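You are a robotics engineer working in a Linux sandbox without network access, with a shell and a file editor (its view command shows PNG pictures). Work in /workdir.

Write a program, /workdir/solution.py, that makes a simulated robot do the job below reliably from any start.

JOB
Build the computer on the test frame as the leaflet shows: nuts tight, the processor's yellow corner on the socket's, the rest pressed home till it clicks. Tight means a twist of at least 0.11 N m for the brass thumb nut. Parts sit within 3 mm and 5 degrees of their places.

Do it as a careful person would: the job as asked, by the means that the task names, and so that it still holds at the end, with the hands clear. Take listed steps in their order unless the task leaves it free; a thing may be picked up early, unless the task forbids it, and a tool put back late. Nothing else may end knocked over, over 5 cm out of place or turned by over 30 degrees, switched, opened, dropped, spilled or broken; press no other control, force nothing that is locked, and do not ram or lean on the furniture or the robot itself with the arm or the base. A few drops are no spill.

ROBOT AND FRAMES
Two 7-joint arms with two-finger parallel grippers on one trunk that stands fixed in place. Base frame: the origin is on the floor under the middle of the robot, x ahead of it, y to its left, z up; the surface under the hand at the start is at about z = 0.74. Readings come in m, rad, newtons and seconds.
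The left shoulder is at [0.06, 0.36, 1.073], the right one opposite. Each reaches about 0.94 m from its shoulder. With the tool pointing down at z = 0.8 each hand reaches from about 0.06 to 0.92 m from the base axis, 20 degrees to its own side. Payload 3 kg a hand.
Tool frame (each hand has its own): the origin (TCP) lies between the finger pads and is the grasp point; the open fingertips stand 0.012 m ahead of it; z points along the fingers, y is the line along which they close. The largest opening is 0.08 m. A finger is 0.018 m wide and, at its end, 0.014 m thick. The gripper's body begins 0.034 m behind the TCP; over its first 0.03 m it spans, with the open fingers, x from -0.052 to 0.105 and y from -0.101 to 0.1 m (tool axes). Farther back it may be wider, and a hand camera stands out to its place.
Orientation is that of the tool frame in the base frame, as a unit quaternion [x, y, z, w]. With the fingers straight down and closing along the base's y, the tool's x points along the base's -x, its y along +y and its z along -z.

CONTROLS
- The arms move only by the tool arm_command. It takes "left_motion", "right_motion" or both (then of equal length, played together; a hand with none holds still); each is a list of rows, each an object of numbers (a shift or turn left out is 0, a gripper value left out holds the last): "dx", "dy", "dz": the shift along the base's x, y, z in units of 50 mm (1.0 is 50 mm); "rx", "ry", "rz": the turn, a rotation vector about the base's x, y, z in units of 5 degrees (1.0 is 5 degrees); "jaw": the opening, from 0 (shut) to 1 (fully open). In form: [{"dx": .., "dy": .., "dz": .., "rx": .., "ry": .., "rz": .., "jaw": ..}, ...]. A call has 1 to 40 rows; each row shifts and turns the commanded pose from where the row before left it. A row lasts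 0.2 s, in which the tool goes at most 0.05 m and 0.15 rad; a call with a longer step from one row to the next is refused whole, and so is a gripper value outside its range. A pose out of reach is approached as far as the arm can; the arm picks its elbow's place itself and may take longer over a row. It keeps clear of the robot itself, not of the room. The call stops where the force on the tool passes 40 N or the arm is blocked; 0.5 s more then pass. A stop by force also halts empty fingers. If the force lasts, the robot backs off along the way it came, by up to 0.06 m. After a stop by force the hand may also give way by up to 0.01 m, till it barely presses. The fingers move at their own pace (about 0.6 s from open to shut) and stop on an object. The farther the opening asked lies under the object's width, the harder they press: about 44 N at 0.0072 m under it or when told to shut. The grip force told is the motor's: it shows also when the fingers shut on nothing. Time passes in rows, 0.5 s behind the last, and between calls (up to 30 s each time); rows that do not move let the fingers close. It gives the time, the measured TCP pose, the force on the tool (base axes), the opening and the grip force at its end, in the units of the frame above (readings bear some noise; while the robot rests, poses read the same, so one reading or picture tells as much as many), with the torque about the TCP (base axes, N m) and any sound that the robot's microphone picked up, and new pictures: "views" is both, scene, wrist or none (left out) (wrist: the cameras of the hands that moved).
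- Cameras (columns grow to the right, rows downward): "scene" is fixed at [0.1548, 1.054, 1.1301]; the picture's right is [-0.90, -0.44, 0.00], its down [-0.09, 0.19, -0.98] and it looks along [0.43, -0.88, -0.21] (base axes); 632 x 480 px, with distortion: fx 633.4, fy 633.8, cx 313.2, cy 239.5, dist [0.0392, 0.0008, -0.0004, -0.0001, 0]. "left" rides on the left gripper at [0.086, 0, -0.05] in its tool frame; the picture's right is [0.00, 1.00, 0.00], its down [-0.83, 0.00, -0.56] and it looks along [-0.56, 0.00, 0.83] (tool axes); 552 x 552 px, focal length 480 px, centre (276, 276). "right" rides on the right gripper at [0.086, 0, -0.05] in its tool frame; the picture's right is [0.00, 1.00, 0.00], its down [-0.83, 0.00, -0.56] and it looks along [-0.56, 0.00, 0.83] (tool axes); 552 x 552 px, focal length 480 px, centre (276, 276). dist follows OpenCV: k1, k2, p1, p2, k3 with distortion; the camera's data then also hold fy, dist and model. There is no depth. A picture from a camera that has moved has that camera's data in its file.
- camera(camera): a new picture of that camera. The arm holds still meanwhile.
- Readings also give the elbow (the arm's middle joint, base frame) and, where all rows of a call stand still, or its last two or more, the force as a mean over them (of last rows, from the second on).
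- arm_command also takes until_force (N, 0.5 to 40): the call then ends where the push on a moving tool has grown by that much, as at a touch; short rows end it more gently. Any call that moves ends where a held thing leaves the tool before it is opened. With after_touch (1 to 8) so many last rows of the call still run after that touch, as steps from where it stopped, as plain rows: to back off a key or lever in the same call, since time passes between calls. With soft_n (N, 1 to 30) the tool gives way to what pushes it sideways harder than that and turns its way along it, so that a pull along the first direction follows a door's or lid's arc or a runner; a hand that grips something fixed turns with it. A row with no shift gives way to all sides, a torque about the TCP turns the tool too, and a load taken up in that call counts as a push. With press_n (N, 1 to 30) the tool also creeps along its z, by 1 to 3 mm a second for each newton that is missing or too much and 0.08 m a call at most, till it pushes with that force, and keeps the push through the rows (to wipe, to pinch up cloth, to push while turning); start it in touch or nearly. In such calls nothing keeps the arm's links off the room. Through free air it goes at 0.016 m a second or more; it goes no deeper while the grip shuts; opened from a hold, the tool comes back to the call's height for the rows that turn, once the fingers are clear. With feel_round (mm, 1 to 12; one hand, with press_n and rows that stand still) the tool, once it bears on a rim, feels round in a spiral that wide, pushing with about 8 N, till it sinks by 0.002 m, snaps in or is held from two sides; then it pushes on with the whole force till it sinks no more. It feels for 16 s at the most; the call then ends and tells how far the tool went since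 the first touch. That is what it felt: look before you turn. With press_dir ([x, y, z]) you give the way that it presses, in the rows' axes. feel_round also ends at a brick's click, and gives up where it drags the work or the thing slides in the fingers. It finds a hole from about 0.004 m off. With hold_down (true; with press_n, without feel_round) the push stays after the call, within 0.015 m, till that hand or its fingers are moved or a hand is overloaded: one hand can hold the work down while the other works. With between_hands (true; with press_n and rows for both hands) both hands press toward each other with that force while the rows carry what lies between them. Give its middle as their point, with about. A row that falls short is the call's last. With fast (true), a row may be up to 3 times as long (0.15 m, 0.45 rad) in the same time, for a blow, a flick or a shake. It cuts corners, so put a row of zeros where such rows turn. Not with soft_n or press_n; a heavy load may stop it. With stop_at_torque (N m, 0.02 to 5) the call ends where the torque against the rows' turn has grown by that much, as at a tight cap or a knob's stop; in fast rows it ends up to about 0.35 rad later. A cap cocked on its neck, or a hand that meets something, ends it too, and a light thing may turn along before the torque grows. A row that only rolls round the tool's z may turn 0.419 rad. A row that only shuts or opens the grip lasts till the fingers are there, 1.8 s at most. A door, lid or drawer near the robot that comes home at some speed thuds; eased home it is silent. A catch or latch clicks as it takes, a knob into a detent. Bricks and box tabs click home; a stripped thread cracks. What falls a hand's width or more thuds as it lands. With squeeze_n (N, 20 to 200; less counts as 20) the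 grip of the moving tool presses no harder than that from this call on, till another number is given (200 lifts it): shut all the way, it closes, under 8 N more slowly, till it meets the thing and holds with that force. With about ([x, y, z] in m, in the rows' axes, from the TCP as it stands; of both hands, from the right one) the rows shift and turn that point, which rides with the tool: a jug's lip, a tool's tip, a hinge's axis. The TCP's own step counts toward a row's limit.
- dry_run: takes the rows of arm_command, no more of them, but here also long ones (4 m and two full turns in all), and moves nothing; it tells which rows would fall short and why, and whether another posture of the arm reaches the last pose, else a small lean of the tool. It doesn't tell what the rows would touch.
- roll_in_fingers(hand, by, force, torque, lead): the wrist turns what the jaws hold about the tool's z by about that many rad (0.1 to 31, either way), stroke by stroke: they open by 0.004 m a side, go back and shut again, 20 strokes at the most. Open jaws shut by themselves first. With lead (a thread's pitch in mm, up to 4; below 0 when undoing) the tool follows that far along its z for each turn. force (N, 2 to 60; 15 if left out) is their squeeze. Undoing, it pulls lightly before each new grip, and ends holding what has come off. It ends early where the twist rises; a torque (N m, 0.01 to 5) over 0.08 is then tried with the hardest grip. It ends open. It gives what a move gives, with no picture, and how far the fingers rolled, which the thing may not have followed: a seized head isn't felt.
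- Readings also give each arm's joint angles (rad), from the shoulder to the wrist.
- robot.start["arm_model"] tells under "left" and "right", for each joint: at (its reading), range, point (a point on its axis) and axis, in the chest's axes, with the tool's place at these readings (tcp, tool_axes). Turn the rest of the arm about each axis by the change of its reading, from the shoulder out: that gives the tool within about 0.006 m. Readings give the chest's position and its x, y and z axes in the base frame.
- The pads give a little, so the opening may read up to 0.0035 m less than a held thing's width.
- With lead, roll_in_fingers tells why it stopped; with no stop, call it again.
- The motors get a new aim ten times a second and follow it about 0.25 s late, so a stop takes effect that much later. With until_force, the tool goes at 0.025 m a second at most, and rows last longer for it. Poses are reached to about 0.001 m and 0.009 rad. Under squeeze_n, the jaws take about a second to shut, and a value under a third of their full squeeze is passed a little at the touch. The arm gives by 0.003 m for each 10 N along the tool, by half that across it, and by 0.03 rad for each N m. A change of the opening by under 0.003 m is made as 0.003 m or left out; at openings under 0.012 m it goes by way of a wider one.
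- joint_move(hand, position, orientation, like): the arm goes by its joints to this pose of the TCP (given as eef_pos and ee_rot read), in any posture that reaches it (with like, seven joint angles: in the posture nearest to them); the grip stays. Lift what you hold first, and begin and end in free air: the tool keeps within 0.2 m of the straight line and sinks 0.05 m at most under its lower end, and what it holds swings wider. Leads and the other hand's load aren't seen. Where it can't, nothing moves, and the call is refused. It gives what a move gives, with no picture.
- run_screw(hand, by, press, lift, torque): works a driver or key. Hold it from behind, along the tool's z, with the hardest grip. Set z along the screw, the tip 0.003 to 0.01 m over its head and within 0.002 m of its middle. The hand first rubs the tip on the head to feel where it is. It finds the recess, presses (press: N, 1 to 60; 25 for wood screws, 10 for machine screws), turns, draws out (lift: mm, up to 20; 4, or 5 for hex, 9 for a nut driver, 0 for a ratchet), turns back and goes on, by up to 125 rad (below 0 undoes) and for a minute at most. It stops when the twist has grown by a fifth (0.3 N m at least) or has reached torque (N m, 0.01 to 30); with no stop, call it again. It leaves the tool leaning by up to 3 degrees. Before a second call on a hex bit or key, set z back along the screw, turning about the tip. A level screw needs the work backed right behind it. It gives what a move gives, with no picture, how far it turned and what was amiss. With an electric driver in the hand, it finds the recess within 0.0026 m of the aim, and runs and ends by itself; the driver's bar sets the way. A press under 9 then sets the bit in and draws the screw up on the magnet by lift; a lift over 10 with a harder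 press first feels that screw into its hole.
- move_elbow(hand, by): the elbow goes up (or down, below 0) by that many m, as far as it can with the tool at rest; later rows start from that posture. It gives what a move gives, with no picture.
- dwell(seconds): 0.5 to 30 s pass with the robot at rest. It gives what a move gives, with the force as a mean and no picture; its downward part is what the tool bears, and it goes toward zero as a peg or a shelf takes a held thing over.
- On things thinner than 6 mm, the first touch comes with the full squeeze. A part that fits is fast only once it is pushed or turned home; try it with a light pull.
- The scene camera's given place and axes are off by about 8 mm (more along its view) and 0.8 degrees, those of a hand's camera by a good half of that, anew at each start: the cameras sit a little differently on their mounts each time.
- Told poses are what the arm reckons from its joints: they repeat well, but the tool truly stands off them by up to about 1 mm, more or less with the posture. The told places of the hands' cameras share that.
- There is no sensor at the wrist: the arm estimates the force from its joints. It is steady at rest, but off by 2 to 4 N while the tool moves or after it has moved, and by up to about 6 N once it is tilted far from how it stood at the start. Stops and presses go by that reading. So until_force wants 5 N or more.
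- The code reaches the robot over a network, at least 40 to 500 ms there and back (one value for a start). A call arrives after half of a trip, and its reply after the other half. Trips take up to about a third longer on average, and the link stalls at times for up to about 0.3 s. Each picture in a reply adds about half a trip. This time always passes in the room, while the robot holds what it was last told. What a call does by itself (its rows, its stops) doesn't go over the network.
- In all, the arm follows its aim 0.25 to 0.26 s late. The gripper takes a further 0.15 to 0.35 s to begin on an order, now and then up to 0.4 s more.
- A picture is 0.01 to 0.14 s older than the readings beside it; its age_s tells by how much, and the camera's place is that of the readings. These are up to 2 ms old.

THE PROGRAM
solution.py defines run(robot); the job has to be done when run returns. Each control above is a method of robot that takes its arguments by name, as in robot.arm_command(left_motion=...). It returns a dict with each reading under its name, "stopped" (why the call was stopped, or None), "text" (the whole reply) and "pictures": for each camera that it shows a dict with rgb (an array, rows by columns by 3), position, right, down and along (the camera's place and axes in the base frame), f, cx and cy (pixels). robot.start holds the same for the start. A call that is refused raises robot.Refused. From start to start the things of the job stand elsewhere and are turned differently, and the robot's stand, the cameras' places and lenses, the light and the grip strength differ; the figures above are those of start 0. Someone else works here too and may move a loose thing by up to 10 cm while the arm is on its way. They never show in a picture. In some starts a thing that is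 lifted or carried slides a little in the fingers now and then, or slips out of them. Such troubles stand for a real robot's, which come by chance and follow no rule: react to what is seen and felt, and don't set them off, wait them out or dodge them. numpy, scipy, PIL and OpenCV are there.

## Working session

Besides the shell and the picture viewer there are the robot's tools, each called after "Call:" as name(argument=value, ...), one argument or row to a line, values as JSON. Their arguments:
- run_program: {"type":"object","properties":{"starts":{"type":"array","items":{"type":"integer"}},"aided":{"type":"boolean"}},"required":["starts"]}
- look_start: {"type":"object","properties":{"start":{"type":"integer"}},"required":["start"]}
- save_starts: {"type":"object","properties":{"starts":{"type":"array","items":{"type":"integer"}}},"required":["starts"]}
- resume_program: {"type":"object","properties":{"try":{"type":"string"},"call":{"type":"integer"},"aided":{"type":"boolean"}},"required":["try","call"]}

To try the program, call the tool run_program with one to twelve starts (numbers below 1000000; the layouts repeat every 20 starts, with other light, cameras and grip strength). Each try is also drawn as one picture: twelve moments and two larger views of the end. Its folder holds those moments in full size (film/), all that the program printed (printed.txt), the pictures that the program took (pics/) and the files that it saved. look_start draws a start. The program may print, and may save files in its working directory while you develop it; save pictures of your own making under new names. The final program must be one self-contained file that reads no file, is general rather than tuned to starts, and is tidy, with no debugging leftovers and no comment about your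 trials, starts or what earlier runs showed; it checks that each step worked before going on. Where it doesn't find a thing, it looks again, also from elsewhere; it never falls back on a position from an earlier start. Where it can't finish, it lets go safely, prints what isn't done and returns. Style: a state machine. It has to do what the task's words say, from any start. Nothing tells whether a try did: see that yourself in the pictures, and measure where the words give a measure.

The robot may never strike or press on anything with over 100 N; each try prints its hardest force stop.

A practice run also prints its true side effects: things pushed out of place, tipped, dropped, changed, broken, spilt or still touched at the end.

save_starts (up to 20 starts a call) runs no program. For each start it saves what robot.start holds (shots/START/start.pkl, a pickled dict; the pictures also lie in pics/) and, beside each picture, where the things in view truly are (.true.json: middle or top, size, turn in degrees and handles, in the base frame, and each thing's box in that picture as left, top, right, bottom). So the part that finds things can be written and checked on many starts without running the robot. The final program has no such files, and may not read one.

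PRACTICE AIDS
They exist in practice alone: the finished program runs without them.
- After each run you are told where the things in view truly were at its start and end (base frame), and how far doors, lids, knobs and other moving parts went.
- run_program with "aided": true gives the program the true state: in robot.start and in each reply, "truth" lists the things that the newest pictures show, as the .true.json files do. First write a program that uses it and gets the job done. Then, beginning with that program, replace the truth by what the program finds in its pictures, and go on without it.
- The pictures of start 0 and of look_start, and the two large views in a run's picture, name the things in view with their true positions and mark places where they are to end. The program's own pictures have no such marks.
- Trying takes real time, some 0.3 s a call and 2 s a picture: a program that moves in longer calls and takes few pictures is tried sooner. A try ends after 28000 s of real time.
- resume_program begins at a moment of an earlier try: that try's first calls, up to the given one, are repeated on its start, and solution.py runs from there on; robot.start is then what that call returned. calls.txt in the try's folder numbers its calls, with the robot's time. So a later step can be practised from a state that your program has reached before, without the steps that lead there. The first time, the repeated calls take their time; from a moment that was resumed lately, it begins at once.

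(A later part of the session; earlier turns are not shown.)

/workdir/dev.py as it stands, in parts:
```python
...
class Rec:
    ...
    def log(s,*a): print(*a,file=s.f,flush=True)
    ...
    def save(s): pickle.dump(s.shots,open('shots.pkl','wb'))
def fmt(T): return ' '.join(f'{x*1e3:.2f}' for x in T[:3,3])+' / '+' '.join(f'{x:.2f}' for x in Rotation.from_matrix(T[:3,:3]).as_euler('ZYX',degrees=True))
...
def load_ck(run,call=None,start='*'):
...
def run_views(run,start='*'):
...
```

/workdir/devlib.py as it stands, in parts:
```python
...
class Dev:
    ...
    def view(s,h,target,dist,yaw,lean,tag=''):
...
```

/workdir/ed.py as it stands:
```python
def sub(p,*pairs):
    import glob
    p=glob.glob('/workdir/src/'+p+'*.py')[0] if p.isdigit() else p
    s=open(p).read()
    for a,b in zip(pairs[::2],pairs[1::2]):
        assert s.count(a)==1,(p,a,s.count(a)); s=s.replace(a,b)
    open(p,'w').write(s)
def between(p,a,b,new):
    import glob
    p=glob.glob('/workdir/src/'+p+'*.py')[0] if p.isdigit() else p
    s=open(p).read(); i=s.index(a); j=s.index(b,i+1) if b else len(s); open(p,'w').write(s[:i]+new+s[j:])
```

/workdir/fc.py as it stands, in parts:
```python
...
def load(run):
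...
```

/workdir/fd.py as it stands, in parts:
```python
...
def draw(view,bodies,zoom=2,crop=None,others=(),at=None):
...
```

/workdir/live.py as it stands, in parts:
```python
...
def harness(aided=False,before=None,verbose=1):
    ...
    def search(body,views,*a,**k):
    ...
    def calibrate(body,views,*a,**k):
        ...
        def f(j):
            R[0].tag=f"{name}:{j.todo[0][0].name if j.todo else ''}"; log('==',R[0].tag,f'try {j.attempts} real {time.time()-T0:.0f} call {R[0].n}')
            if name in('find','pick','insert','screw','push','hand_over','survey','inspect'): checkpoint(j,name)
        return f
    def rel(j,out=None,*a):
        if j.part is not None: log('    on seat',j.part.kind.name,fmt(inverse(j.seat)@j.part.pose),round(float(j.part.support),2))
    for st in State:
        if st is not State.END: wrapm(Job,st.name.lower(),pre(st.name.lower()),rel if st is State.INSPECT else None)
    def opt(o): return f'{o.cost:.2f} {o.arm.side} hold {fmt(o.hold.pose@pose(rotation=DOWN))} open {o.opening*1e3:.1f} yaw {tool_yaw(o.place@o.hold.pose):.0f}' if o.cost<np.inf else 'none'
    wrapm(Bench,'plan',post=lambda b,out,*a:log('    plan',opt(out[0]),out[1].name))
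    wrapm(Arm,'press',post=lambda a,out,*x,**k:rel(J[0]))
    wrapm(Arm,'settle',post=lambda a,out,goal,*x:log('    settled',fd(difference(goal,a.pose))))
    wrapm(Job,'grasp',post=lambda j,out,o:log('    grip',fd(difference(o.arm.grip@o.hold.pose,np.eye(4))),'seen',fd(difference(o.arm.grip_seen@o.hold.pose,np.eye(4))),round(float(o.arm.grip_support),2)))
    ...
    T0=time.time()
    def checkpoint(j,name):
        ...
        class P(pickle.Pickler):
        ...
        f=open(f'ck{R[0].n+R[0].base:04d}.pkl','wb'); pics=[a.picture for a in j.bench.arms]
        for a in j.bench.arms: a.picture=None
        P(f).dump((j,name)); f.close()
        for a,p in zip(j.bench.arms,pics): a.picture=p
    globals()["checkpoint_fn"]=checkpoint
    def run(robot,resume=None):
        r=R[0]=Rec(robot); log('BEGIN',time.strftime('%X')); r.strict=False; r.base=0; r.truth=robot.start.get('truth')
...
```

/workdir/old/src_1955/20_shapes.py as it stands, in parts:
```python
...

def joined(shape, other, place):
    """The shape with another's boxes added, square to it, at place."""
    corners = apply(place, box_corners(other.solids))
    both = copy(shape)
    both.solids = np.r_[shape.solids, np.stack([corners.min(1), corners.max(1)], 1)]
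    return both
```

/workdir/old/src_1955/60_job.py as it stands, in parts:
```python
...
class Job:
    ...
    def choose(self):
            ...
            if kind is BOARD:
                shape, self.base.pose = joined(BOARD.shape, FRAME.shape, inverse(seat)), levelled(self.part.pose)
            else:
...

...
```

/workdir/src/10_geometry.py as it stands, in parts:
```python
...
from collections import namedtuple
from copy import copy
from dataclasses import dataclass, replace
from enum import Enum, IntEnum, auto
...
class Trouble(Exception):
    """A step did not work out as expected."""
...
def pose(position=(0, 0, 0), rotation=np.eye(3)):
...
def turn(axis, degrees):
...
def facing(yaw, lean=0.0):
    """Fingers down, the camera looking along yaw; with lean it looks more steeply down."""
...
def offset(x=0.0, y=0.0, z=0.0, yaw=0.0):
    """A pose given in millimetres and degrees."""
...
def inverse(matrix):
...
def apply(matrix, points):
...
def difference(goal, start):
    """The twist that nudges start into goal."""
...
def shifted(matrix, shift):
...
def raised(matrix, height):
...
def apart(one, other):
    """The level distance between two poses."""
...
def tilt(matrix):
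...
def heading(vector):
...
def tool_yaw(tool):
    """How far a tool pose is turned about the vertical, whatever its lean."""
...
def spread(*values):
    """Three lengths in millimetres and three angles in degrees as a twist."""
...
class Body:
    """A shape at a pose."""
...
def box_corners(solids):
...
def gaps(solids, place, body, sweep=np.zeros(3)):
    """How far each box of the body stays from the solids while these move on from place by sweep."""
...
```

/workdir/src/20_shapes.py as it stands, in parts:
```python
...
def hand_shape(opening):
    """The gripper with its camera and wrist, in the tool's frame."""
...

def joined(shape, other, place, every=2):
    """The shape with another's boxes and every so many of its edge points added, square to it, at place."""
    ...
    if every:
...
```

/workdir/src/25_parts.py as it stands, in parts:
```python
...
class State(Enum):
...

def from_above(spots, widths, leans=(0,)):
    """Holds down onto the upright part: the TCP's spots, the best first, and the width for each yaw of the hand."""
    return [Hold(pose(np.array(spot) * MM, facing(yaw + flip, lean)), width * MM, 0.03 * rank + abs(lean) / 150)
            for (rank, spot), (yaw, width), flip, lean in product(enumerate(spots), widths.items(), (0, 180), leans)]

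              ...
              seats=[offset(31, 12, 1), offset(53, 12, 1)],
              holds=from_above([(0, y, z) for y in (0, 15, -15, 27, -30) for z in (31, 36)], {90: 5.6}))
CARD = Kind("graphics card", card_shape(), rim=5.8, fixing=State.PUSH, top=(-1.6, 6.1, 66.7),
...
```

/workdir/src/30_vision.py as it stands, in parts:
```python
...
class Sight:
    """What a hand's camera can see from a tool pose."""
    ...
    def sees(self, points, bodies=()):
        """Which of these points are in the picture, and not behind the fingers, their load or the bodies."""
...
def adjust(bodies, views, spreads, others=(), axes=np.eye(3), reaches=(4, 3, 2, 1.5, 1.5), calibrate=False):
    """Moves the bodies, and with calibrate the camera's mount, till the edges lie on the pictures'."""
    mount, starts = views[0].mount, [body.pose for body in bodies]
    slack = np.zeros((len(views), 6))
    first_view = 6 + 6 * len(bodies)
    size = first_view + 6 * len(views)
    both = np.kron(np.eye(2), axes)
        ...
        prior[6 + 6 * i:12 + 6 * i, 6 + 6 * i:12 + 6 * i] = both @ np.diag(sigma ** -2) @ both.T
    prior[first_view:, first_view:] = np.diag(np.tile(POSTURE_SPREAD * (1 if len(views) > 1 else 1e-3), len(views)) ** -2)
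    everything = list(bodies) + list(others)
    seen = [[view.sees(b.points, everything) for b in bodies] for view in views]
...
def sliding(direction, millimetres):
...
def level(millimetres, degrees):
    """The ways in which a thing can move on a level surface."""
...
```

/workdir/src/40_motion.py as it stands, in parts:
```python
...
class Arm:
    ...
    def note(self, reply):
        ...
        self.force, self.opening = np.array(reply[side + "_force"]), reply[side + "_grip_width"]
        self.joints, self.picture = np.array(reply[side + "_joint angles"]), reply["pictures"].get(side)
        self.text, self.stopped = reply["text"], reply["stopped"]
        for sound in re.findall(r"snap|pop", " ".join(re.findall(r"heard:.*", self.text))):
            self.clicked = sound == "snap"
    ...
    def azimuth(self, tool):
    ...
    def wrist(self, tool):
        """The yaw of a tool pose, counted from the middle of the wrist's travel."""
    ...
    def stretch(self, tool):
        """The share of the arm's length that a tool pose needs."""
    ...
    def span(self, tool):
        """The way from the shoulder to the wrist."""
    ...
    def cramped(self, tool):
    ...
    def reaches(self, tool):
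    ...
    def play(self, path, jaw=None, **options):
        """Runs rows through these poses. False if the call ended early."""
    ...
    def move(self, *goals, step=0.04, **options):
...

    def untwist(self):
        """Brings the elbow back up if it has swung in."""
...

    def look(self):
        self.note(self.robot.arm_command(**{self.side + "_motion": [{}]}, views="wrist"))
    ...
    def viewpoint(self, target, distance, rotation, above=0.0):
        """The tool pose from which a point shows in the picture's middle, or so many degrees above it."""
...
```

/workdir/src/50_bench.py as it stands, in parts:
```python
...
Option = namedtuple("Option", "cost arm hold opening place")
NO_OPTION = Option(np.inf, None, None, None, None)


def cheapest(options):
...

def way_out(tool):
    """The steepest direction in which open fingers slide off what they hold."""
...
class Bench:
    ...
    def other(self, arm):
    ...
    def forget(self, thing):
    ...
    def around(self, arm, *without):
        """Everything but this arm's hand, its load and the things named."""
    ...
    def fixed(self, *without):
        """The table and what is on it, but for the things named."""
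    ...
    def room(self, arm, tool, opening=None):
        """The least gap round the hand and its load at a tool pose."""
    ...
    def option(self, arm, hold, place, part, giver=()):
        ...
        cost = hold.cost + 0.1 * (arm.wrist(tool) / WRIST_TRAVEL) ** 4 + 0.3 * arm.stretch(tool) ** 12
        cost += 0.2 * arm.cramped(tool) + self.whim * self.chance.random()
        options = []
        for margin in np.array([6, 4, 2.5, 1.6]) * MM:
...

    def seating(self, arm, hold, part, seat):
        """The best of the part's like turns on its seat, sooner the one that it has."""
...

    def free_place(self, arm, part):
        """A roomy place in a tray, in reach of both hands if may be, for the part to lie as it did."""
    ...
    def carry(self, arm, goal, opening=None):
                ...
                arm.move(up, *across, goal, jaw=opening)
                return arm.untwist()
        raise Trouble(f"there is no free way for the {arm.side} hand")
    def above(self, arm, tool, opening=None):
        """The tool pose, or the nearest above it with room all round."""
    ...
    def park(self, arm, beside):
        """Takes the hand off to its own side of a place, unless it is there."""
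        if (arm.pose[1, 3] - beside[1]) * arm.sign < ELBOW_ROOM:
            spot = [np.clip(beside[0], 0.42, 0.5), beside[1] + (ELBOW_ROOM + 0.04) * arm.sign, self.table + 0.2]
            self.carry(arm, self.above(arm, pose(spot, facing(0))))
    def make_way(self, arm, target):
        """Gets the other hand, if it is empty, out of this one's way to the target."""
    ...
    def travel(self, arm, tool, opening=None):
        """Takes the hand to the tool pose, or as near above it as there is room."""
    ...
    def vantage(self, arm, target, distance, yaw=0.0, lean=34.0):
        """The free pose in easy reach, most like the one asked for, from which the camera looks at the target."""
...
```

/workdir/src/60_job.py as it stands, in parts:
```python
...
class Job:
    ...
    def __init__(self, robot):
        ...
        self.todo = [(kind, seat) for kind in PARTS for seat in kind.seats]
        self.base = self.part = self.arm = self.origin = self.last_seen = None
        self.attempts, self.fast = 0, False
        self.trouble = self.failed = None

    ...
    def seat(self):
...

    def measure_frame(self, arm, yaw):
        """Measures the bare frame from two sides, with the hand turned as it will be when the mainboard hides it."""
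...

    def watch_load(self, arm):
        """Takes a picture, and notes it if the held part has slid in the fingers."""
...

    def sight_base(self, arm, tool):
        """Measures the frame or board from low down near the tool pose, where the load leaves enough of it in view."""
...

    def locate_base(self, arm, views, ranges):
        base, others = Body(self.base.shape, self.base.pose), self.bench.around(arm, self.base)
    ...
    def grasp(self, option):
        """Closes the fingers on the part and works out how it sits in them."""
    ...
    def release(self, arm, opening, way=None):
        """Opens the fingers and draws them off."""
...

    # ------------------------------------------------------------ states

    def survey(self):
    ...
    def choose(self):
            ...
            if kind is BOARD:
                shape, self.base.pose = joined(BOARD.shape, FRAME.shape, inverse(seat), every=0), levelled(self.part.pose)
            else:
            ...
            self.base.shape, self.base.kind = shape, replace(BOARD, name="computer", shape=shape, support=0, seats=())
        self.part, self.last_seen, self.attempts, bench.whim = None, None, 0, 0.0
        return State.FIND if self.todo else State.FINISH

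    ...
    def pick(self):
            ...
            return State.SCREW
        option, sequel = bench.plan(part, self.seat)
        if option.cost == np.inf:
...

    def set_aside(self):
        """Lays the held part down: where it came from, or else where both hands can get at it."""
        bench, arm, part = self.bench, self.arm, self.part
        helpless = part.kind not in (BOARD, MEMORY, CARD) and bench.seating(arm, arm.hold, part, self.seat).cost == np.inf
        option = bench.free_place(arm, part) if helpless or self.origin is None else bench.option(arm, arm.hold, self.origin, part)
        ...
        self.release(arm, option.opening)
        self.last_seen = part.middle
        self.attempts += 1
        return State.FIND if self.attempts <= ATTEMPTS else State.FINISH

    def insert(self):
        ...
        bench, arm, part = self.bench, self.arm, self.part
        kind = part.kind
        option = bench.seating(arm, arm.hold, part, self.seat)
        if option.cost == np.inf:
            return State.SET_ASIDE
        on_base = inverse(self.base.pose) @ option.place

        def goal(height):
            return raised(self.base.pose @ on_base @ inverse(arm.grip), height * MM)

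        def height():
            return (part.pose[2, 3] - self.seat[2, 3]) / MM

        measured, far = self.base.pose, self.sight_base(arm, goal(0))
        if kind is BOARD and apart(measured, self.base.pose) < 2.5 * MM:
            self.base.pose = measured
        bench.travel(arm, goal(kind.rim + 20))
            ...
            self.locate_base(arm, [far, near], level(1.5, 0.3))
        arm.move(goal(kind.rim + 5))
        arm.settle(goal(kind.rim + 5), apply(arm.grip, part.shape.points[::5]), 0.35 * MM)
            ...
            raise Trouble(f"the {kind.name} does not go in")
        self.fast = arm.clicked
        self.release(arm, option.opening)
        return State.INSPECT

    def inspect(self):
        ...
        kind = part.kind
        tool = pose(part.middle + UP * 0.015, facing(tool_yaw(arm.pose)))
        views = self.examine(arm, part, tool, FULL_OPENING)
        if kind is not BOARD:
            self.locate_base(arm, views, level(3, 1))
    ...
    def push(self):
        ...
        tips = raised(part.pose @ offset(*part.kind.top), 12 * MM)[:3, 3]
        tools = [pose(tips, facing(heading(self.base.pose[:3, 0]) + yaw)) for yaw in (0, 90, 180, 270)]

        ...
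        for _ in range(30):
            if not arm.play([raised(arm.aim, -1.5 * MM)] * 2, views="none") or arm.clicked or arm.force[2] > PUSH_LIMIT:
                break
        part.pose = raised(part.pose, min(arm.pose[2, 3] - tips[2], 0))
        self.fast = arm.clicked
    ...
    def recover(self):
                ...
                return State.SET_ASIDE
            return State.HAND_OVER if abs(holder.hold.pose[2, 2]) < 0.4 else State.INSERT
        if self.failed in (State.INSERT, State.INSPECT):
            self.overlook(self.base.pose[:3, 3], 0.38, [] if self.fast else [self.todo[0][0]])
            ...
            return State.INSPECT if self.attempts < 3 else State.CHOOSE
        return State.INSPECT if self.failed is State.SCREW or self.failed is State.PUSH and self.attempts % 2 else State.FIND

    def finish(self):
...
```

```bash
cd /workdir; cp -r src src_029; cat > e1.py <<'E'
from ed import *
# shapes
between('20','def joined(','','''def joined(shape, other, place):
    """The shape with another's boxes added, square to it, at place."""
    corners = apply(place, box_corners(other.solids))
    both = copy(shape)
    both.solids = np.r_[shape.solids, np.stack([corners.min(1), corners.max(1)], 1)]
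    return both
''')
sub('25','''def from_above(spots, widths, leans=(0,)):''','''def from_above(spots, widths, leans=(0,), cost=0.0):''',
 'width * MM, 0.03 * rank + abs(lean) / 150)','width * MM, cost + 0.03 * rank + abs(lean) / 150)',
 '''holds=from_above([(0, y, z) for y in (0, 15, -15, 27, -30) for z in (31, 36)], {90: 5.6}))''',
 '''holds=from_above([(0, y, 31) for y in (0, 27, -30, 32)], {90: 5.6})
              + from_above([(0, y, 35) for y in (0, 27, -30, 32)], {90: 5.6}, cost=0.4))''')
sub('30','''    prior[first_view:, first_view:] = np.diag(np.tile(POSTURE_SPREAD * (1 if len(views) > 1 else 1e-3), len(views)) ** -2)
''','''    ways = [np.linalg.norm(difference(view.tool, views[-1].tool) * [1, 1, 1, 0.1, 0.1, 0.1]) for view in views]
    prior[first_view:, first_view:] = np.diag(np.outer(np.clip(np.array(ways) / 0.1, 1e-3, 1.3), POSTURE_SPREAD).ravel() ** -2)
''','''    """Moves the bodies, and with calibrate the camera's mount, till the edges lie on the pictures'."""
''','''    """Moves the bodies, and with calibrate the camera's mount, till the edges lie on the pictures'.

    The last view's told pose counts as true; the farther another is from it, the more it may be off.
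    """
''')
sub('40','''        self.joints, self.picture = np.array(reply[side + "_joint angles"]), reply["pictures"].get(side)
        self.text, self.stopped = reply["text"], reply["stopped"]
''','''        self.joints, self.elbow = np.array(reply[side + "_joint angles"]), np.array(reply[side + "_elbow"])
        self.text, self.stopped, self.picture = reply["text"], reply["stopped"], reply["pictures"].get(side)
''')
between('40','    def untwist(self):','    def look(self):','''    def untwist(self, roomy):
        """Brings the upper arm back to its plain posture, or without room for that just the elbow back up."""
        if self.cramped(self.pose) or tilt(self.pose) < 130:
            return
        aside = turn("z", heading(self.span(self.pose)))[:, 1]
        if roomy and abs(self.joints[2]) > 0.6:
            like = np.r_[-np.radians(self.azimuth(self.pose)), self.joints[1:] * [1, 0, 1, 0, 1, 1]]
            quaternion = Rotation.from_matrix(self.aim[:3, :3]).as_quat()
            with suppress(self.robot.Refused):
                self.note(self.robot.joint_move(hand=self.side, position=self.aim[:3, 3].tolist(),
                                                orientation=quaternion.tolist(), like=like.tolist()))
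                self.aim = self.pose
        elif abs((self.elbow - self.shoulder) @ aside) > 0.15:
            self.note(self.robot.move_elbow(hand=self.side, by=0.3))

''')
sub('10','from copy import copy\n','from contextlib import suppress\nfrom copy import copy\n')
sub('50','return arm.untwist()','return arm.untwist(not arm.load and self.room(arm, goal) > 0.1)',
 'self.table + 0.2]','self.table + 0.24]',
 '''NO_OPTION = Option(np.inf, None, None, None, None)
''','''NO_OPTION = Option(np.inf, None, None, None, None)
Plan = namedtuple("Plan", "pick meeting seating", defaults=[NO_OPTION] * 2)
''',
 '''        cost += 0.2 * arm.cramped(tool) + self.whim * self.chance.random()
''','''        across, unseen = -arm.sign * tool[1, 3] - 0.15, apply(inverse(hold.pose), part.shape.points)[:, 0].max() - 0.07
        cost += 0.2 * arm.cramped(tool) + 3 * max(across, 0) + 10 * max(unseen, 0) + self.whim * self.chance.random()
''')
between('50','    def seating(self','    def free_place(','''    def seating(self, held, part, seat):
        """The best of the part's like turns on its seat, sooner the one that it has."""
        options = []
        for k in range(part.kind.turns):
            option = self.option(held.arm, held.hold, seat @ offset(yaw=360 * k / part.kind.turns), part)
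            if option.cost < np.inf:
                options.append(option._replace(cost=option.cost + abs(difference(option.place, held.place)[5]) / 15))
        return cheapest(options)

    def direct(self, pick, part, seat):
        return Plan(pick, seating=self.seating(pick, part, seat))

    def relayed(self, pick, part, seat):
        """The plan in which the part, held from its side, is shown upright to the other hand."""
        giver, taker, options = pick.arm, self.other(pick.arm), []
        if abs(pick.hold.pose[2, 2]) > 0.4:
            return Plan(pick)
        rotation = turn("z", -90 * giver.sign - heading(pick.hold.pose[:3, 2]))
        for shift in product((-0.04, -0.1), (0.0, 0.08, 0.16, -0.08), (0.2, 0.25)):
            place = pose(seat[:3, 3] * [1, 1, 0] + UP * self.table + shift, rotation)
            hand = Body(hand_shape(pick.hold.width), place @ pick.hold.pose)
            bodies = self.fixed(part)
            if giver.stretch(hand.pose) < 0.95 and all(gaps(hand.shape.solids, hand.pose, b).min() > 0.025 for b in bodies):
                options += [self.option(taker, hold, place, part, [hand]) for hold in part.kind.holds]
            if cheapest(options).cost < 1:
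                break
        for meeting in feasible(options)[:8]:
            seating = self.seating(meeting, part, seat)
            if seating.cost < np.inf:
                return Plan(pick, meeting, seating._replace(cost=meeting.cost + seating.cost))
        return Plan(pick)

    def plan(self, part, seat):
        """How best to pick the part up and, if it can be done from that hold, to get it onto its seat."""
        picks = feasible([self.option(arm, hold, part.pose, part) for arm in self.arms for hold in part.kind.holds])
        for planner in (self.direct, self.relayed):
            best, least = None, np.inf
            for pick in picks:
                plan = planner(pick, part, seat) if pick.cost < least else Plan(pick)
                if pick.cost + plan.seating.cost < least:
                    best, least = plan, pick.cost + plan.seating.cost
            if best:
                return best
        if not picks:
            raise Trouble(f"no hand can get at the {part.kind.name}")
        return Plan(picks[0])

''')
sub('50','''def way_out(tool):''','''def feasible(options):
    return sorted((option for option in options if option.cost < np.inf), key=lambda option: option.cost)


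def way_out(tool):''')
# job
sub('60','self.base = self.part = self.arm = self.origin = self.last_seen = None','self.base = self.part = self.arm = self.plan = self.on_base = self.origin = self.last_seen = None',
 'inverse(seat), every=0)','inverse(seat))')
sub('60','''        self.attempts, self.fast = 0, False
        self.trouble''','''        self.attempts, self.fast, self.base_views = 0, False, []
        self.trouble''')
between('60','    def measure_frame(','    def watch_load(','''    def measure_base(self, arm, tool):
        """Measures the frame or board from two sides, with the hand turned as at the tool pose."""
        bench, yaw, self.base_views = self.bench, tool_yaw(tool), []
        bare = self.base.kind is FRAME
        middle = self.base.pose[:3, 3] if bare else (self.base.pose[:3, 3] + self.seat[:3, 3]) / 2
        for aside in (-0.05, 0.05):
            place = bench.vantage(arm, middle + turn("z", yaw)[:, 1] * aside, 0.27 if bare else 0.22, yaw, lean=12)
            if place is not None:
                bench.travel(arm, place, FULL_OPENING)
                self.base_views.append(arm.look())
        self.locate_base(arm, self.base_views, level(14, 3))

    def examine(self, arm, thing, tool, opening):
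        """Measures a thing from above and a little aside, then from where the hand comes down to the tool pose."""
        bench = self.bench
        over = arm.viewpoint(thing.middle, 0.11 + 1.2 * thing.radius, tool[:3, :3], max(20 - 300 * thing.radius, 5))
        bench.make_way(arm, tool[:3, 3])
        others = bench.around(arm, thing)

        def merit(place):
            seen = Sight(place, arm.mount, opening).sees(thing.points, [thing, *others]).mean()
            return arm.reaches(place), seen + 5 * min(bench.room(arm, place, opening), 2 * TRAVEL_GAP)

        bench.travel(arm, max((shifted(over, aside * tool[:3, 1]) for aside in (-0.045, 0.045)), key=merit), opening)
        views = [arm.look()]
        ray = thing.middle - views[0].eye[:3, 3]
        search(thing, views, level(7, 6) + sliding(ray, 4), spread(30, 30, 3, 0.2, 0.2, 30), others)
        if thing.support < RECOGNISED / 2:
            raise Trouble(f"the {thing.kind.name} is not where it was")
        bench.travel(arm, shifted(tool, way_out(tool) * 0.045), opening)
        views.append(arm.look())
        search(thing, views, sliding(ray, 12), UNTILTED, others)
        search(thing, views, level(5, 0.5), UNTILTED, others)
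        tilted = Body(thing.shape, thing.pose)
        adjust([tilted], views, [FREE], others, reaches=(6, 5, 4, 3, 2, 1.5, 1.5))
        if tilted.support > thing.support + 0.05:
            thing.pose, thing.support, thing.weakest = tilted.pose, tilted.support, tilted.weakest
        if thing.weakest < 0.7 * RECOGNISED:
            raise Trouble(f"the {thing.kind.name} is not where it was")
        return views

''')
between('60','    def sight_base(','    def locate_base(','')
between('60','        option, sequel = bench.plan(','    def set_aside(','''        self.plan = pick, _, seating = bench.plan(part, self.seat)
        for arm in filter(None, (pick.arm, seating.arm)):
            if not arm.calibrated:
                self.calibrate(arm)
                return State.FIND
        if seating.arm:
            self.on_base = inverse(self.base.pose) @ seating.place
            self.measure_base(seating.arm, seating.place @ seating.hold.pose)
        bench.make_way(pick.arm, self.seat[:3, 3])
        self.grasp(pick)
        self.origin = part.pose
        pick.arm.move(raised(pick.arm.aim, 0.02), step=0.005)
        return self.onward()

    def hand_over(self):
        """Shows a part that lay on its side upright to the other hand, which takes it from above."""
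        bench, giver = self.bench, self.arm
        goal = self.plan.meeting.place @ inverse(giver.grip)
        bench.travel(giver, pose(goal[:3, 3], facing(tool_yaw(goal))))
        bench.travel(giver, goal)
        self.watch_load(giver)
        self.grasp(self.plan.meeting)
        self.release(giver, giver.hold.width + 10 * MM, -giver.pose[:3, 2])
        giver.move(shifted(giver.aim, -0.2 * giver.pose[:3, 2]))
        bench.park(giver, self.seat[:3, 3])
        self.origin = None
        return State.INSERT

''')
sub('60','''    # ------------------------------------------------------------ states
''','''    def onward(self):
        """What is to be done next with the part in the hand."""
        if self.arm is self.plan.seating.arm:
            return State.INSERT
        return State.HAND_OVER if self.plan.meeting.arm else State.SET_ASIDE

    # ------------------------------------------------------------ states
''',
'''helpless = part.kind not in (BOARD, MEMORY, CARD) and bench.seating(arm, arm.hold, part, self.seat).cost == np.inf''',
'''helpless = part.kind not in (BOARD, MEMORY, CARD) and not self.plan.seating.arm''')
between('60','''        kind = part.kind
        option = bench.seating(''','''        arm.move(goal(kind.rim + 5))''','''        kind = part.kind

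        def goal(height):
            return raised(self.base.pose @ self.on_base @ inverse(arm.grip), height * MM)

        def height():
            return (part.pose[2, 3] - self.seat[2, 3]) / MM

        bench.travel(arm, goal(kind.rim + 45))
        self.watch_load(arm)
        arm.move(goal(kind.rim + 12), step=0.005, until_force=7)
        near = self.watch_load(arm)
        if kind is not BOARD:
            self.locate_base(arm, self.base_views + [near], level(1, 0.2))
''')
sub('60','''        self.fast = arm.clicked
        self.release(arm, option.opening)
        return State.INSPECT
''','''        self.fast, self.last_seen = arm.clicked, self.seat[:3, 3]
        self.release(arm, self.plan.seating.opening)
        return State.INSPECT
''',
'''        tool = pose(part.middle + UP * 0.015, facing(tool_yaw(arm.pose)))
        views = self.examine(arm, part, tool, FULL_OPENING)
''','''        swings = (0,) if self.failed is not State.INSPECT else (90, -90, 45, -45)
        tools = [pose(part.middle + UP * 0.015, facing(tool_yaw(arm.pose) + swing)) for swing in swings]
        views = self.examine(arm, part, max(tools, key=lambda tool: min(bench.room(arm, raised(tool, 0.045)), TRAVEL_GAP) * arm.reaches(tool)), FULL_OPENING)
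''',
'''            if not arm.play([raised(arm.aim, -1.5 * MM)] * 2, views="none") or arm.clicked or arm.force[2] > PUSH_LIMIT:
                break
''','''            going = arm.play([raised(arm.aim, -1.5 * MM)] * 2, views="none")
            if not going or arm.clicked or arm.force[2] > PUSH_LIMIT or arm.pose[2, 3] < lowest:
                break
''',
'''        tools = [pose(tips, facing(heading(''','''        lowest = self.seat[2, 3] + (part.kind.top[2] + 12 - 3) * MM
        tools = [pose(tips, facing(heading(''',
'''            return State.HAND_OVER if abs(holder.hold.pose[2, 2]) < 0.4 else State.INSERT
''','''            return self.onward()
''',
'''        return State.INSPECT if self.failed is State.SCREW or self.failed is State.PUSH and self.attempts % 2 else State.FIND
''','''        again = self.failed is State.SCREW or self.failed in (State.PUSH, State.INSPECT) and self.attempts % 2
        return State.INSPECT if again else State.FIND
''',
'''        self.part, self.last_seen, self.attempts, bench.whim = None, None, 0, 0.0
''','''        self.part, self.last_seen, self.failed, self.attempts, bench.whim = None, None, None, 0, 0.0
''')
sub('live.py',"""post=lambda b,out,*a:log('    plan',opt(out[0]),out[1].name))""","""post=lambda b,out,*a:log('    plan',' | '.join(map(opt,out))))""")
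sub('live.py',"""        for a in j.bench.arms: a.picture=None
        P(f).dump((j,name)); f.close()
""","""        for a in j.bench.arms: a.picture=None
        bv=j.base_views
        if name!='insert': j.base_views=[]
        P(f).dump((j,name)); f.close(); j.base_views=bv
""")
E
python3 e1.py && cat > t3.py <<'E'
from dev import *
j=load_ck(29,None,35); b=j.bench
print([ (t.kind.name,fmt(t.pose),round(t.score,2)) for t in b.things]); print(j.todo[0][0].name, fmt(j.seat))
part=b.all(PROCESSOR)[0]; b.whim=0
for arm in b.arms:
    for hold in part.kind.holds:
        tool=part.pose@hold.pose
        print(arm.side,round(tool_yaw(tool)),'wrist',round(arm.wrist(tool)),'cramped',arm.cramped(tool),np.linalg.norm(arm.span(tool)),arm.stretch(tool),arm.reaches(tool),b.option(arm,hold,part.pose,part).cost)
        for t in b.fixed(part):
            g=gaps(hand_shape(.0374+.0032).solids,tool,t,UP*.06).min()
            if g<.005: print('    ',getattr(t,'kind',FRAME).name,g)
E
python3 t3.py
```

```text
[('computer', '456.07 -112.46 766.86 / -91.62 0.00 0.00', np.float64(0.63)), ('mainboard tray', '438.92 165.82 740.00 / -83.03 0.02 0.02', np.float64(0.8)), ('component tray', '447.66 -426.31 740.00 / -93.99 -0.21 0.40', np.float64(0.69)), ('leaflet', '715.77 -126.10 872.17 / -91.67 -0.30 60.22', np.float64(0.51)), ('power module', '411.03 -424.78 749.70 / 84.90 89.71 -25.19', np.float64(0.83)), ('chipset cooler', '524.98 -348.41 744.00 / -94.32 0.05 0.04', np.float64(0.8)), ('memory module', '402.82 -324.29 738.50 / -93.83 -0.38 0.32', np.float64(0.76)), ('memory module', '400.01 -365.56 738.50 / -93.84 -0.70 0.19', np.float64(0.75)), ('processor', '358.03 -429.72 752.80 / -93.51 -0.27 -0.17', np.float64(0.75)), ('fan', '444.43 -511.45 744.00 / -93.92 0.08 0.21', np.float64(0.78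)), ('heat sink', '353.77 -505.18 744.00 / -94.03 -0.08 0.32', np.float64(0.73)), ('graphics card', '551.80 -479.93 743.50 / -94.06 0.11 0.49', np.float64(0.52))]
processor 478.63 -93.09 770.01 / -91.62 0.00 0.00
left -94 wrist 21 cramped False 0.8488309065943712 1.0695399682202547 False inf
     power module -0.002334372435825984
left 86 wrist -159 cramped False 0.8488309065943712 1.0695399682202547 False inf
     power module -0.002334372435825984
right -94 wrist -125 cramped True 0.3214728028927878 0.33567614845094335 True inf
     power module -0.002334372435825984
right 86 wrist 55 cramped True 0.3214728028927878 0.33567614845094335 True inf
     power module -0.002334372435825984
```

```bash
cd /workdir; cat > t4.py <<'E'
from fd import *
S,V,j=run_views(29,35); b=j.bench
i=[k for k,s in enumerate(S) if s['tag'].startswith('find:proc')][-1]
v=V(i); im=draw(v,b.all(PROCESSOR)+b.all(POWER),zoom=3,crop=700)
Image.fromarray(im).save('v.png')
E
python3 - <<'E'
import re
s=open('/workdir/tools.py').read(); print(s)
E
python3 t4.py; python3 - <<'E'
import json,glob
for k in range(20):
    for f in glob.glob(f'/workdir/shots/{k}/pics/*scene.true.json'):
        T=json.load(open(f)); T=T if isinstance(T,list) else T.get('things',T)
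        c=[t for t in T if t['name']=='processor']; p=[t for t in T if 'power' in t['name']]
        if c and p: print(k,[round(1e3*(a-b)) for a,b in zip(p[0]['centre'],c[0]['centre'])],c[0]['yaw'],p[0]['yaw'],p[0].get('tilt'))
E
```

```text
import numpy as np, cv2, pickle, json
from PIL import Image
def mont(ims, cols, name, size=None):
    ims=[np.asarray(Image.open(i).convert('RGB')) if isinstance(i,str) else i for i in ims]
    if size: ims=[cv2.resize(i,size,interpolation=cv2.INTER_AREA if size[0]<i.shape[1] else cv2.INTER_CUBIC) for i in ims]
    h=max(i.shape[0] for i in ims); w=max(i.shape[1] for i in ims)
    rows=(len(ims)+cols-1)//cols
    M=np.zeros((rows*h,cols*w,3),np.uint8)
    for k,i in enumerate(ims):
        M[k//cols*h:k//cols*h+i.shape[0],k%cols*w:k%cols*w+i.shape[1]]=i
    Image.fromarray(M).save(name)

0 [86, -3, 6] -92.0 -92.0 0
1 [132, 38, -5] -86.0 136.0 90
2 [112, 11, -5] -97.0 72.0 90
3 [86, -2, 6] -91.0 -91.0 0
4 [86, -4, 6] -93.0 -93.0 0
6 [115, 22, -5] -92.0 85.0 90
7 [60, 30, -5] -90.0 81.0 90
8 [133, -6, -5] -96.0 4.0 90
9 [86, 1, 6] -89.0 -89.0 0
10 [64, 30, -5] -88.0 101.0 90
11 [86, 8, 6] -85.0 -85.0 0
12 [85, 4, 6] -87.0 -87.0 0
13 [101, 24, -5] -91.0 88.0 90
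14 [86, 1, 6] -89.0 -89.0 0
15 [46, 20, -5] -94.0 -75.0 90
16 [126, 52, -5] -87.0 9.0 90
17 [124, -24, -5] -89.0 95.0 90
18 [141, -7, -5] -92.0 143.0 90
19 [86, 5, 6] -87.0 -87.0 0
```

View /workdir/v.png

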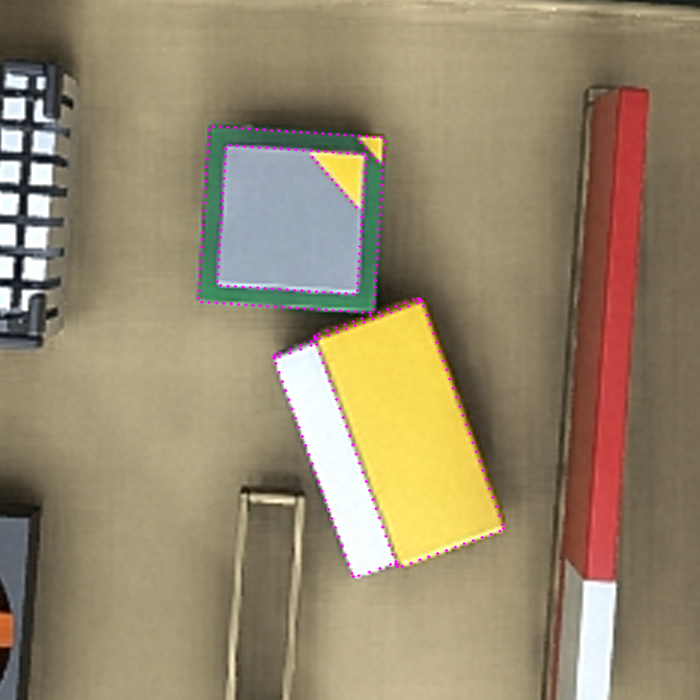

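```bash
cd /workdir; cat > e2.py <<'E'
from ed import *
between('50','    def plan(self','    def free_place(','''    def picks(self, part):
        return feasible([self.option(arm, hold, part.pose, part) for arm in self.arms for hold in part.kind.holds])

    def plan(self, part, seat):
        """How best to pick the part up and, if it can be done from that hold, to get it onto its seat."""
        picks = self.picks(part)
        for planner in (self.direct, self.relayed):
            best, least = None, np.inf
            for pick in picks:
                plan = planner(pick, part, seat) if pick.cost < least else Plan(pick)
                if pick.cost + plan.seating.cost < least:
                    best, least = plan, pick.cost + plan.seating.cost
            if best:
                return best
        return Plan(cheapest(picks))

    def blocker(self, part, seat, plan):
        """A loose part that can be taken out of the way, and without which there would be a better plan."""
        for thing in sorted(self.things, key=lambda thing: apart(thing.pose, part.pose)):
            if thing.kind in PARTS and thing is not part and gaps(part.shape.solids, part.pose, thing).min() < 0.04 and self.picks(thing):
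                without = copy(self)
                without.forget(thing)
                if not plan.pick.arm or without.plan(part, seat).seating.arm:
                    return thing
        return None

''')
sub('60','''        self.plan = pick, _, seating = bench.plan(part, self.seat)
''','''        self.plan = bench.plan(part, self.seat)
        blocker = None if self.plan.seating.arm else bench.blocker(part, self.seat, self.plan)
        if blocker:
            self.part, self.plan = blocker, Plan(bench.picks(blocker)[0])
        pick, _, seating = self.plan
        if not pick.arm:
            raise Trouble(f"no hand can get at the {part.kind.name}")
''','''        self.origin = part.pose
''','''        self.origin = self.part.pose
''','''        self.last_seen = part.middle
        self.attempts += 1
''','''        if part.kind is self.todo[0][0]:
            self.last_seen = part.middle
        self.attempts += 1
''')
E
python3 e2.py; cat > t3.py <<'E'
from dev import *
j=load_ck(29,None,35); b=j.bench
part=b.all(PROCESSOR)[0]; b.whim=0
t=time.time(); p=b.plan(part,j.seat); bl=b.blocker(part,j.seat,p); print(bl.kind.name,time.time()-t)
o=b.picks(bl)[0]; print(o.cost,o.arm.side,fmt(o.hold.pose),o.opening)
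o.arm.hold=o.hold
f=b.free_place(o.arm,bl); print(f.cost,fmt(f.place),time.time()-t)
E
python3 t3.py; cat solution.py
```

```text
power module 0.22966408729553223
1.9271831528954566 right -11.00 12.00 16.85 / 90.00 0.00 90.00 0.045700000000000005
2.4863973279701277 427.67 134.22 749.69 / 84.90 89.71 -25.19 0.7969863414764404
import sys; sys.path.insert(0,'/workdir')
import live
from dev import *
def before(j): j.todo=[t for t in j.todo if t[0] is not NUT]
run=live.harness(aided=False,before=before)
```

Call:
run_program(
  starts=[35,34,33,36],
)

```text
start 35: the program ran to its end; ended at 985 s after 451 calls; force stops 1, the hardest at 40 N; side effects: none; picture: runs/030_start35/film.png
truly, at the start (base frame, m): test frame middle [0.456, -0.113, 0.758], turned -92.0 degrees; mainboard middle [0.412, 0.142, 0.77], turned -83.0 degrees; processor middle [0.352, -0.428, 0.755], turned -94.0 degrees; brass thumb nut middle [0.53, 0.247, 0.752], turned -83.0 degrees; brass thumb nut middle [0.537, 0.193, 0.752], turned -83.0 degrees; brass thumb nut middle [0.544, 0.138, 0.752], turned -83.0 degrees; brass thumb nut middle [0.55, 0.084, 0.752], turned -83.0 degrees; processor heat sink middle [0.347, -0.503, 0.762], turned -94.0 degrees; processor fan middle [0.437, -0.51, 0.751], turned -94.0 degrees; copper chipset cooler middle [0.525, -0.346, 0.752], turned -94.0 degrees; yellow power module middle [0.398, -0.408, 0.75], turned -75.0 degrees; red memory module middle [0.396, -0.326, 0.761], turned -94.0 degrees; red memory module middle [0.393, -0.366, 0.761], turned -94.0 degrees; purple graphics card middle [0.543, -0.478, 0.78], turned -94.0 degrees; black mainboard tray middle [0.44, 0.166, 0.746], turned -83.0 degrees; beige component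 tray middle [0.443, -0.425, 0.749], turned -94.0 degrees
truly, at the end (base frame, m): test frame middle [0.456, -0.113, 0.758], turned -92.0 degrees; mainboard middle [0.457, -0.114, 0.781], turned -92.0 degrees; brass thumb nut middle [0.531, 0.247, 0.752], turned -83.0 degrees; brass thumb nut middle [0.537, 0.193, 0.752], turned -83.0 degrees; brass thumb nut middle [0.544, 0.138, 0.752], turned -83.0 degrees; processor heat sink middle [0.479, -0.094, 0.792], turned -92.0 degrees; processor fan middle [0.479, -0.094, 0.812], turned -92.0 degrees; copper chipset cooler middle [0.421, -0.093, 0.775], turned -92.0 degrees; yellow power module middle [0.423, 0.15, 0.75], turned -69.0 degrees; red memory module middle [0.396, -0.326, 0.761], turned -94.0 degrees; red memory module middle [0.393, -0.366, 0.761], turned -94.0 degrees; purple graphics card middle [0.543, -0.478, 0.78], turned -94.0 degrees; black mainboard tray middle [0.44, 0.166, 0.746], turned -83.0 degrees; beige component tray middle [0.443, -0.425, 0.749], turned -94.0 degrees
Not done: power module, memory module, memory module, graphics card. Last trouble: the heat sink sits askew.

start 34: the program ran to its end; ended at 326 s after 137 calls; force stops 0; side effects: none; picture: runs/030_start34/film.png
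truly, at the start (base frame, m): test frame middle [0.391, -0.12, 0.758], turned 172.0 degrees; mainboard middle [0.329, 0.149, 0.77], turned -137.0 degrees; processor middle [0.309, -0.404, 0.755], turned -89.0 degrees; brass thumb nut middle [0.487, 0.266, 0.752], turned -87.0 degrees; brass thumb nut middle [0.49, 0.212, 0.752], turned -87.0 degrees; brass thumb nut middle [0.493, 0.157, 0.752], turned -87.0 degrees; brass thumb nut middle [0.497, 0.102, 0.752], turned -87.0 degrees; processor heat sink middle [0.312, -0.479, 0.762], turned -89.0 degrees; processor fan middle [0.402, -0.478, 0.751], turned -89.0 degrees; copper chipset cooler middle [0.474, -0.306, 0.752], turned -89.0 degrees; yellow power module middle [0.395, -0.403, 0.761], turned -89.0 degrees; red memory module middle [0.343, -0.299, 0.761], turned -89.0 degrees; red memory module middle [0.344, -0.339, 0.761], turned -89.0 degrees; purple graphics card middle [0.504, -0.436, 0.78], turned -89.0 degrees; black mainboard tray middle [0.391, 0.191, 0.746], turned -87.0 degrees; computer leaflet middle [0.672, -0.1, 0.873], turned -91.0 degrees
truly, at the end (base frame, m): test frame middle [0.391, -0.12, 0.758], turned 172.0 degrees; mainboard middle [0.392, -0.119, 0.781], turned -98.0 degrees; processor middle [0.31, -0.401, 0.755], turned -89.0 degrees; brass thumb nut middle [0.487, 0.267, 0.752], turned -87.0 degrees; brass thumb nut middle [0.49, 0.212, 0.752], turned -87.0 degrees; brass thumb nut middle [0.493, 0.157, 0.752], turned -87.0 degrees; processor heat sink middle [0.465, 0.141, 0.771], turned -91.0 degrees; processor fan middle [0.401, -0.475, 0.751], turned -89.0 degrees; copper chipset cooler middle [0.474, -0.304, 0.752], turned -90.0 degrees; yellow power module middle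 [0.396, -0.399, 0.761], turned -89.0 degrees; red memory module middle [0.344, -0.295, 0.761], turned -89.0 degrees; red memory module middle [0.345, -0.335, 0.761], turned -89.0 degrees; purple graphics card middle [0.504, -0.434, 0.78], turned -89.0 degrees; beige component tray middle [0.4, -0.389, 0.749], turned -89.0 degrees; black mainboard tray middle [0.391, 0.191, 0.746], turned -87.0 degrees
Not done: processor, chipset cooler, heat sink, fan, power module, memory module, memory module, graphics card. Last trouble: no hand can get at the processor.

start 33: the program ran to its end; ended at 466 s after 176 calls; force stops 0; side effects: none; picture: runs/030_start33/film.png
truly, at the start (base frame, m): test frame middle [0.394, -0.174, 0.758], turned -92.0 degrees; mainboard middle [0.364, 0.092, 0.77], turned -92.0 degrees; processor middle [0.303, -0.465, 0.755], turned -91.0 degrees; brass thumb nut middle [0.496, 0.178, 0.752], turned -92.0 degrees; brass thumb nut middle [0.495, 0.123, 0.752], turned -92.0 degrees; brass thumb nut middle [0.493, 0.068, 0.752], turned -92.0 degrees; brass thumb nut middle [0.491, 0.013, 0.752], turned -92.0 degrees; processor heat sink middle [0.303, -0.54, 0.762], turned -91.0 degrees; processor fan middle [0.393, -0.541, 0.751], turned -91.0 degrees; copper chipset cooler middle [0.471, -0.372, 0.752], turned -91.0 degrees; yellow power module middle [0.404, -0.441, 0.75], turned 88.0 degrees; red memory module middle [0.341, -0.361, 0.761], turned -91.0 degrees; red memory module middle [0.34, -0.401, 0.761], turned -91.0 degrees; purple graphics card middle [0.497, -0.503, 0.78], turned -91.0 degrees; beige component tray middle [0.394, -0.456, 0.749], turned -91.0 degrees; computer leaflet middle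 [0.699, -0.173, 0.873], turned -92.0 degrees
truly, at the end (base frame, m): test frame middle [0.394, -0.174, 0.758], turned -92.0 degrees; mainboard middle [0.393, -0.173, 0.781], turned -91.0 degrees; processor middle [0.303, -0.465, 0.755], turned -91.0 degrees; brass thumb nut middle [0.496, 0.178, 0.752], turned -92.0 degrees; brass thumb nut middle [0.495, 0.123, 0.752], turned -92.0 degrees; brass thumb nut middle [0.493, 0.068, 0.752], turned -92.0 degrees; brass thumb nut middle [0.491, 0.013, 0.752], turned -92.0 degrees; processor heat sink middle [0.303, -0.54, 0.762], turned -91.0 degrees; processor fan middle [0.393, -0.541, 0.751], turned -91.0 degrees; copper chipset cooler middle [0.471, -0.372, 0.752], turned -91.0 degrees; yellow power module middle [0.404, -0.441, 0.75], turned 88.0 degrees; red memory module middle [0.341, -0.361, 0.761], turned -91.0 degrees; red memory module middle [0.34, -0.401, 0.761], turned -91.0 degrees; purple graphics card middle [0.497, -0.503, 0.78], turned -91.0 degrees; beige component tray middle [0.394, -0.456, 0.749], turned -91.0 degrees; black mainboard tray middle [0.394, 0.111, 0.746], turned -92.0 degrees
Not done: processor, chipset cooler, heat sink, fan, power module, memory module, memory module, graphics card. Last trouble: the right hand was stopped on its way.

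start 36: the program ran to its end; ended at 1274 s after 637 calls; force stops 1, the hardest at 40 N; side effects: none; picture: runs/030_start36/film.png
truly, at the start (base frame, m): test frame middle [0.639, -0.02, 0.758], turned 172.0 degrees; mainboard middle [0.608, 0.249, 0.77], turned -92.0 degrees; processor middle [0.55, -0.306, 0.755], turned -87.0 degrees; brass thumb nut middle [0.741, 0.334, 0.752], turned -92.0 degrees; brass thumb nut middle [0.739, 0.279, 0.752], turned -92.0 degrees; brass thumb nut middle [0.737, 0.224, 0.752], turned -92.0 degrees; brass thumb nut middle [0.735, 0.169, 0.752], turned -92.0 degrees; processor heat sink middle [0.555, -0.38, 0.762], turned -87.0 degrees; processor fan middle [0.645, -0.376, 0.751], turned -87.0 degrees; copper chipset cooler middle [0.711, -0.202, 0.752], turned -87.0 degrees; yellow power module middle [0.676, -0.254, 0.75], turned 9.0 degrees; red memory module middle [0.58, -0.199, 0.761], turned -87.0 degrees; red memory module middle [0.583, -0.239, 0.761], turned -87.0 degrees; purple graphics card middle [0.746, -0.33, 0.78], turned -87.0 degrees; beige component tray middle [0.64, -0.291, 0.749], turned -87.0 degrees; black mainboard tray middle [0.638, 0.267, 0.746], turned -92.0 degrees
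truly, at the end (base frame, m): test frame middle [0.639, -0.019, 0.758], turned 173.0 degrees; mainboard middle [0.639, -0.02, 0.781], turned -97.0 degrees; brass thumb nut middle [0.741, 0.334, 0.752], turned -92.0 degrees; brass thumb nut middle [0.739, 0.279, 0.752], turned -92.0 degrees; brass thumb nut middle [0.737, 0.224, 0.752], turned -92.0 degrees; processor heat sink middle [0.663, -0.003, 0.792], turned -97.0 degrees; processor fan middle [0.663, -0.003, 0.812], turned -97.0 degrees; copper chipset cooler middle [0.605, 0.005, 0.775], turned 83.0 degrees; yellow power module middle [0.629, -0.094, 0.784], turned -97.0 degrees; red memory module middle [0.646, -0.052, 0.783], turned -97.0 degrees; red memory module middle [0.582, -0.238, 0.761], turned -87.0 degrees; purple graphics card middle [0.746, -0.33, 0.78], turned -87.0 degrees; beige component tray middle [0.64, -0.29, 0.749], turned -87.0 degrees; black mainboard tray middle [0.638, 0.267, 0.746], turned -92.0 degrees
Not done: memory module, graphics card. Last trouble: the memory module does not go in.
```

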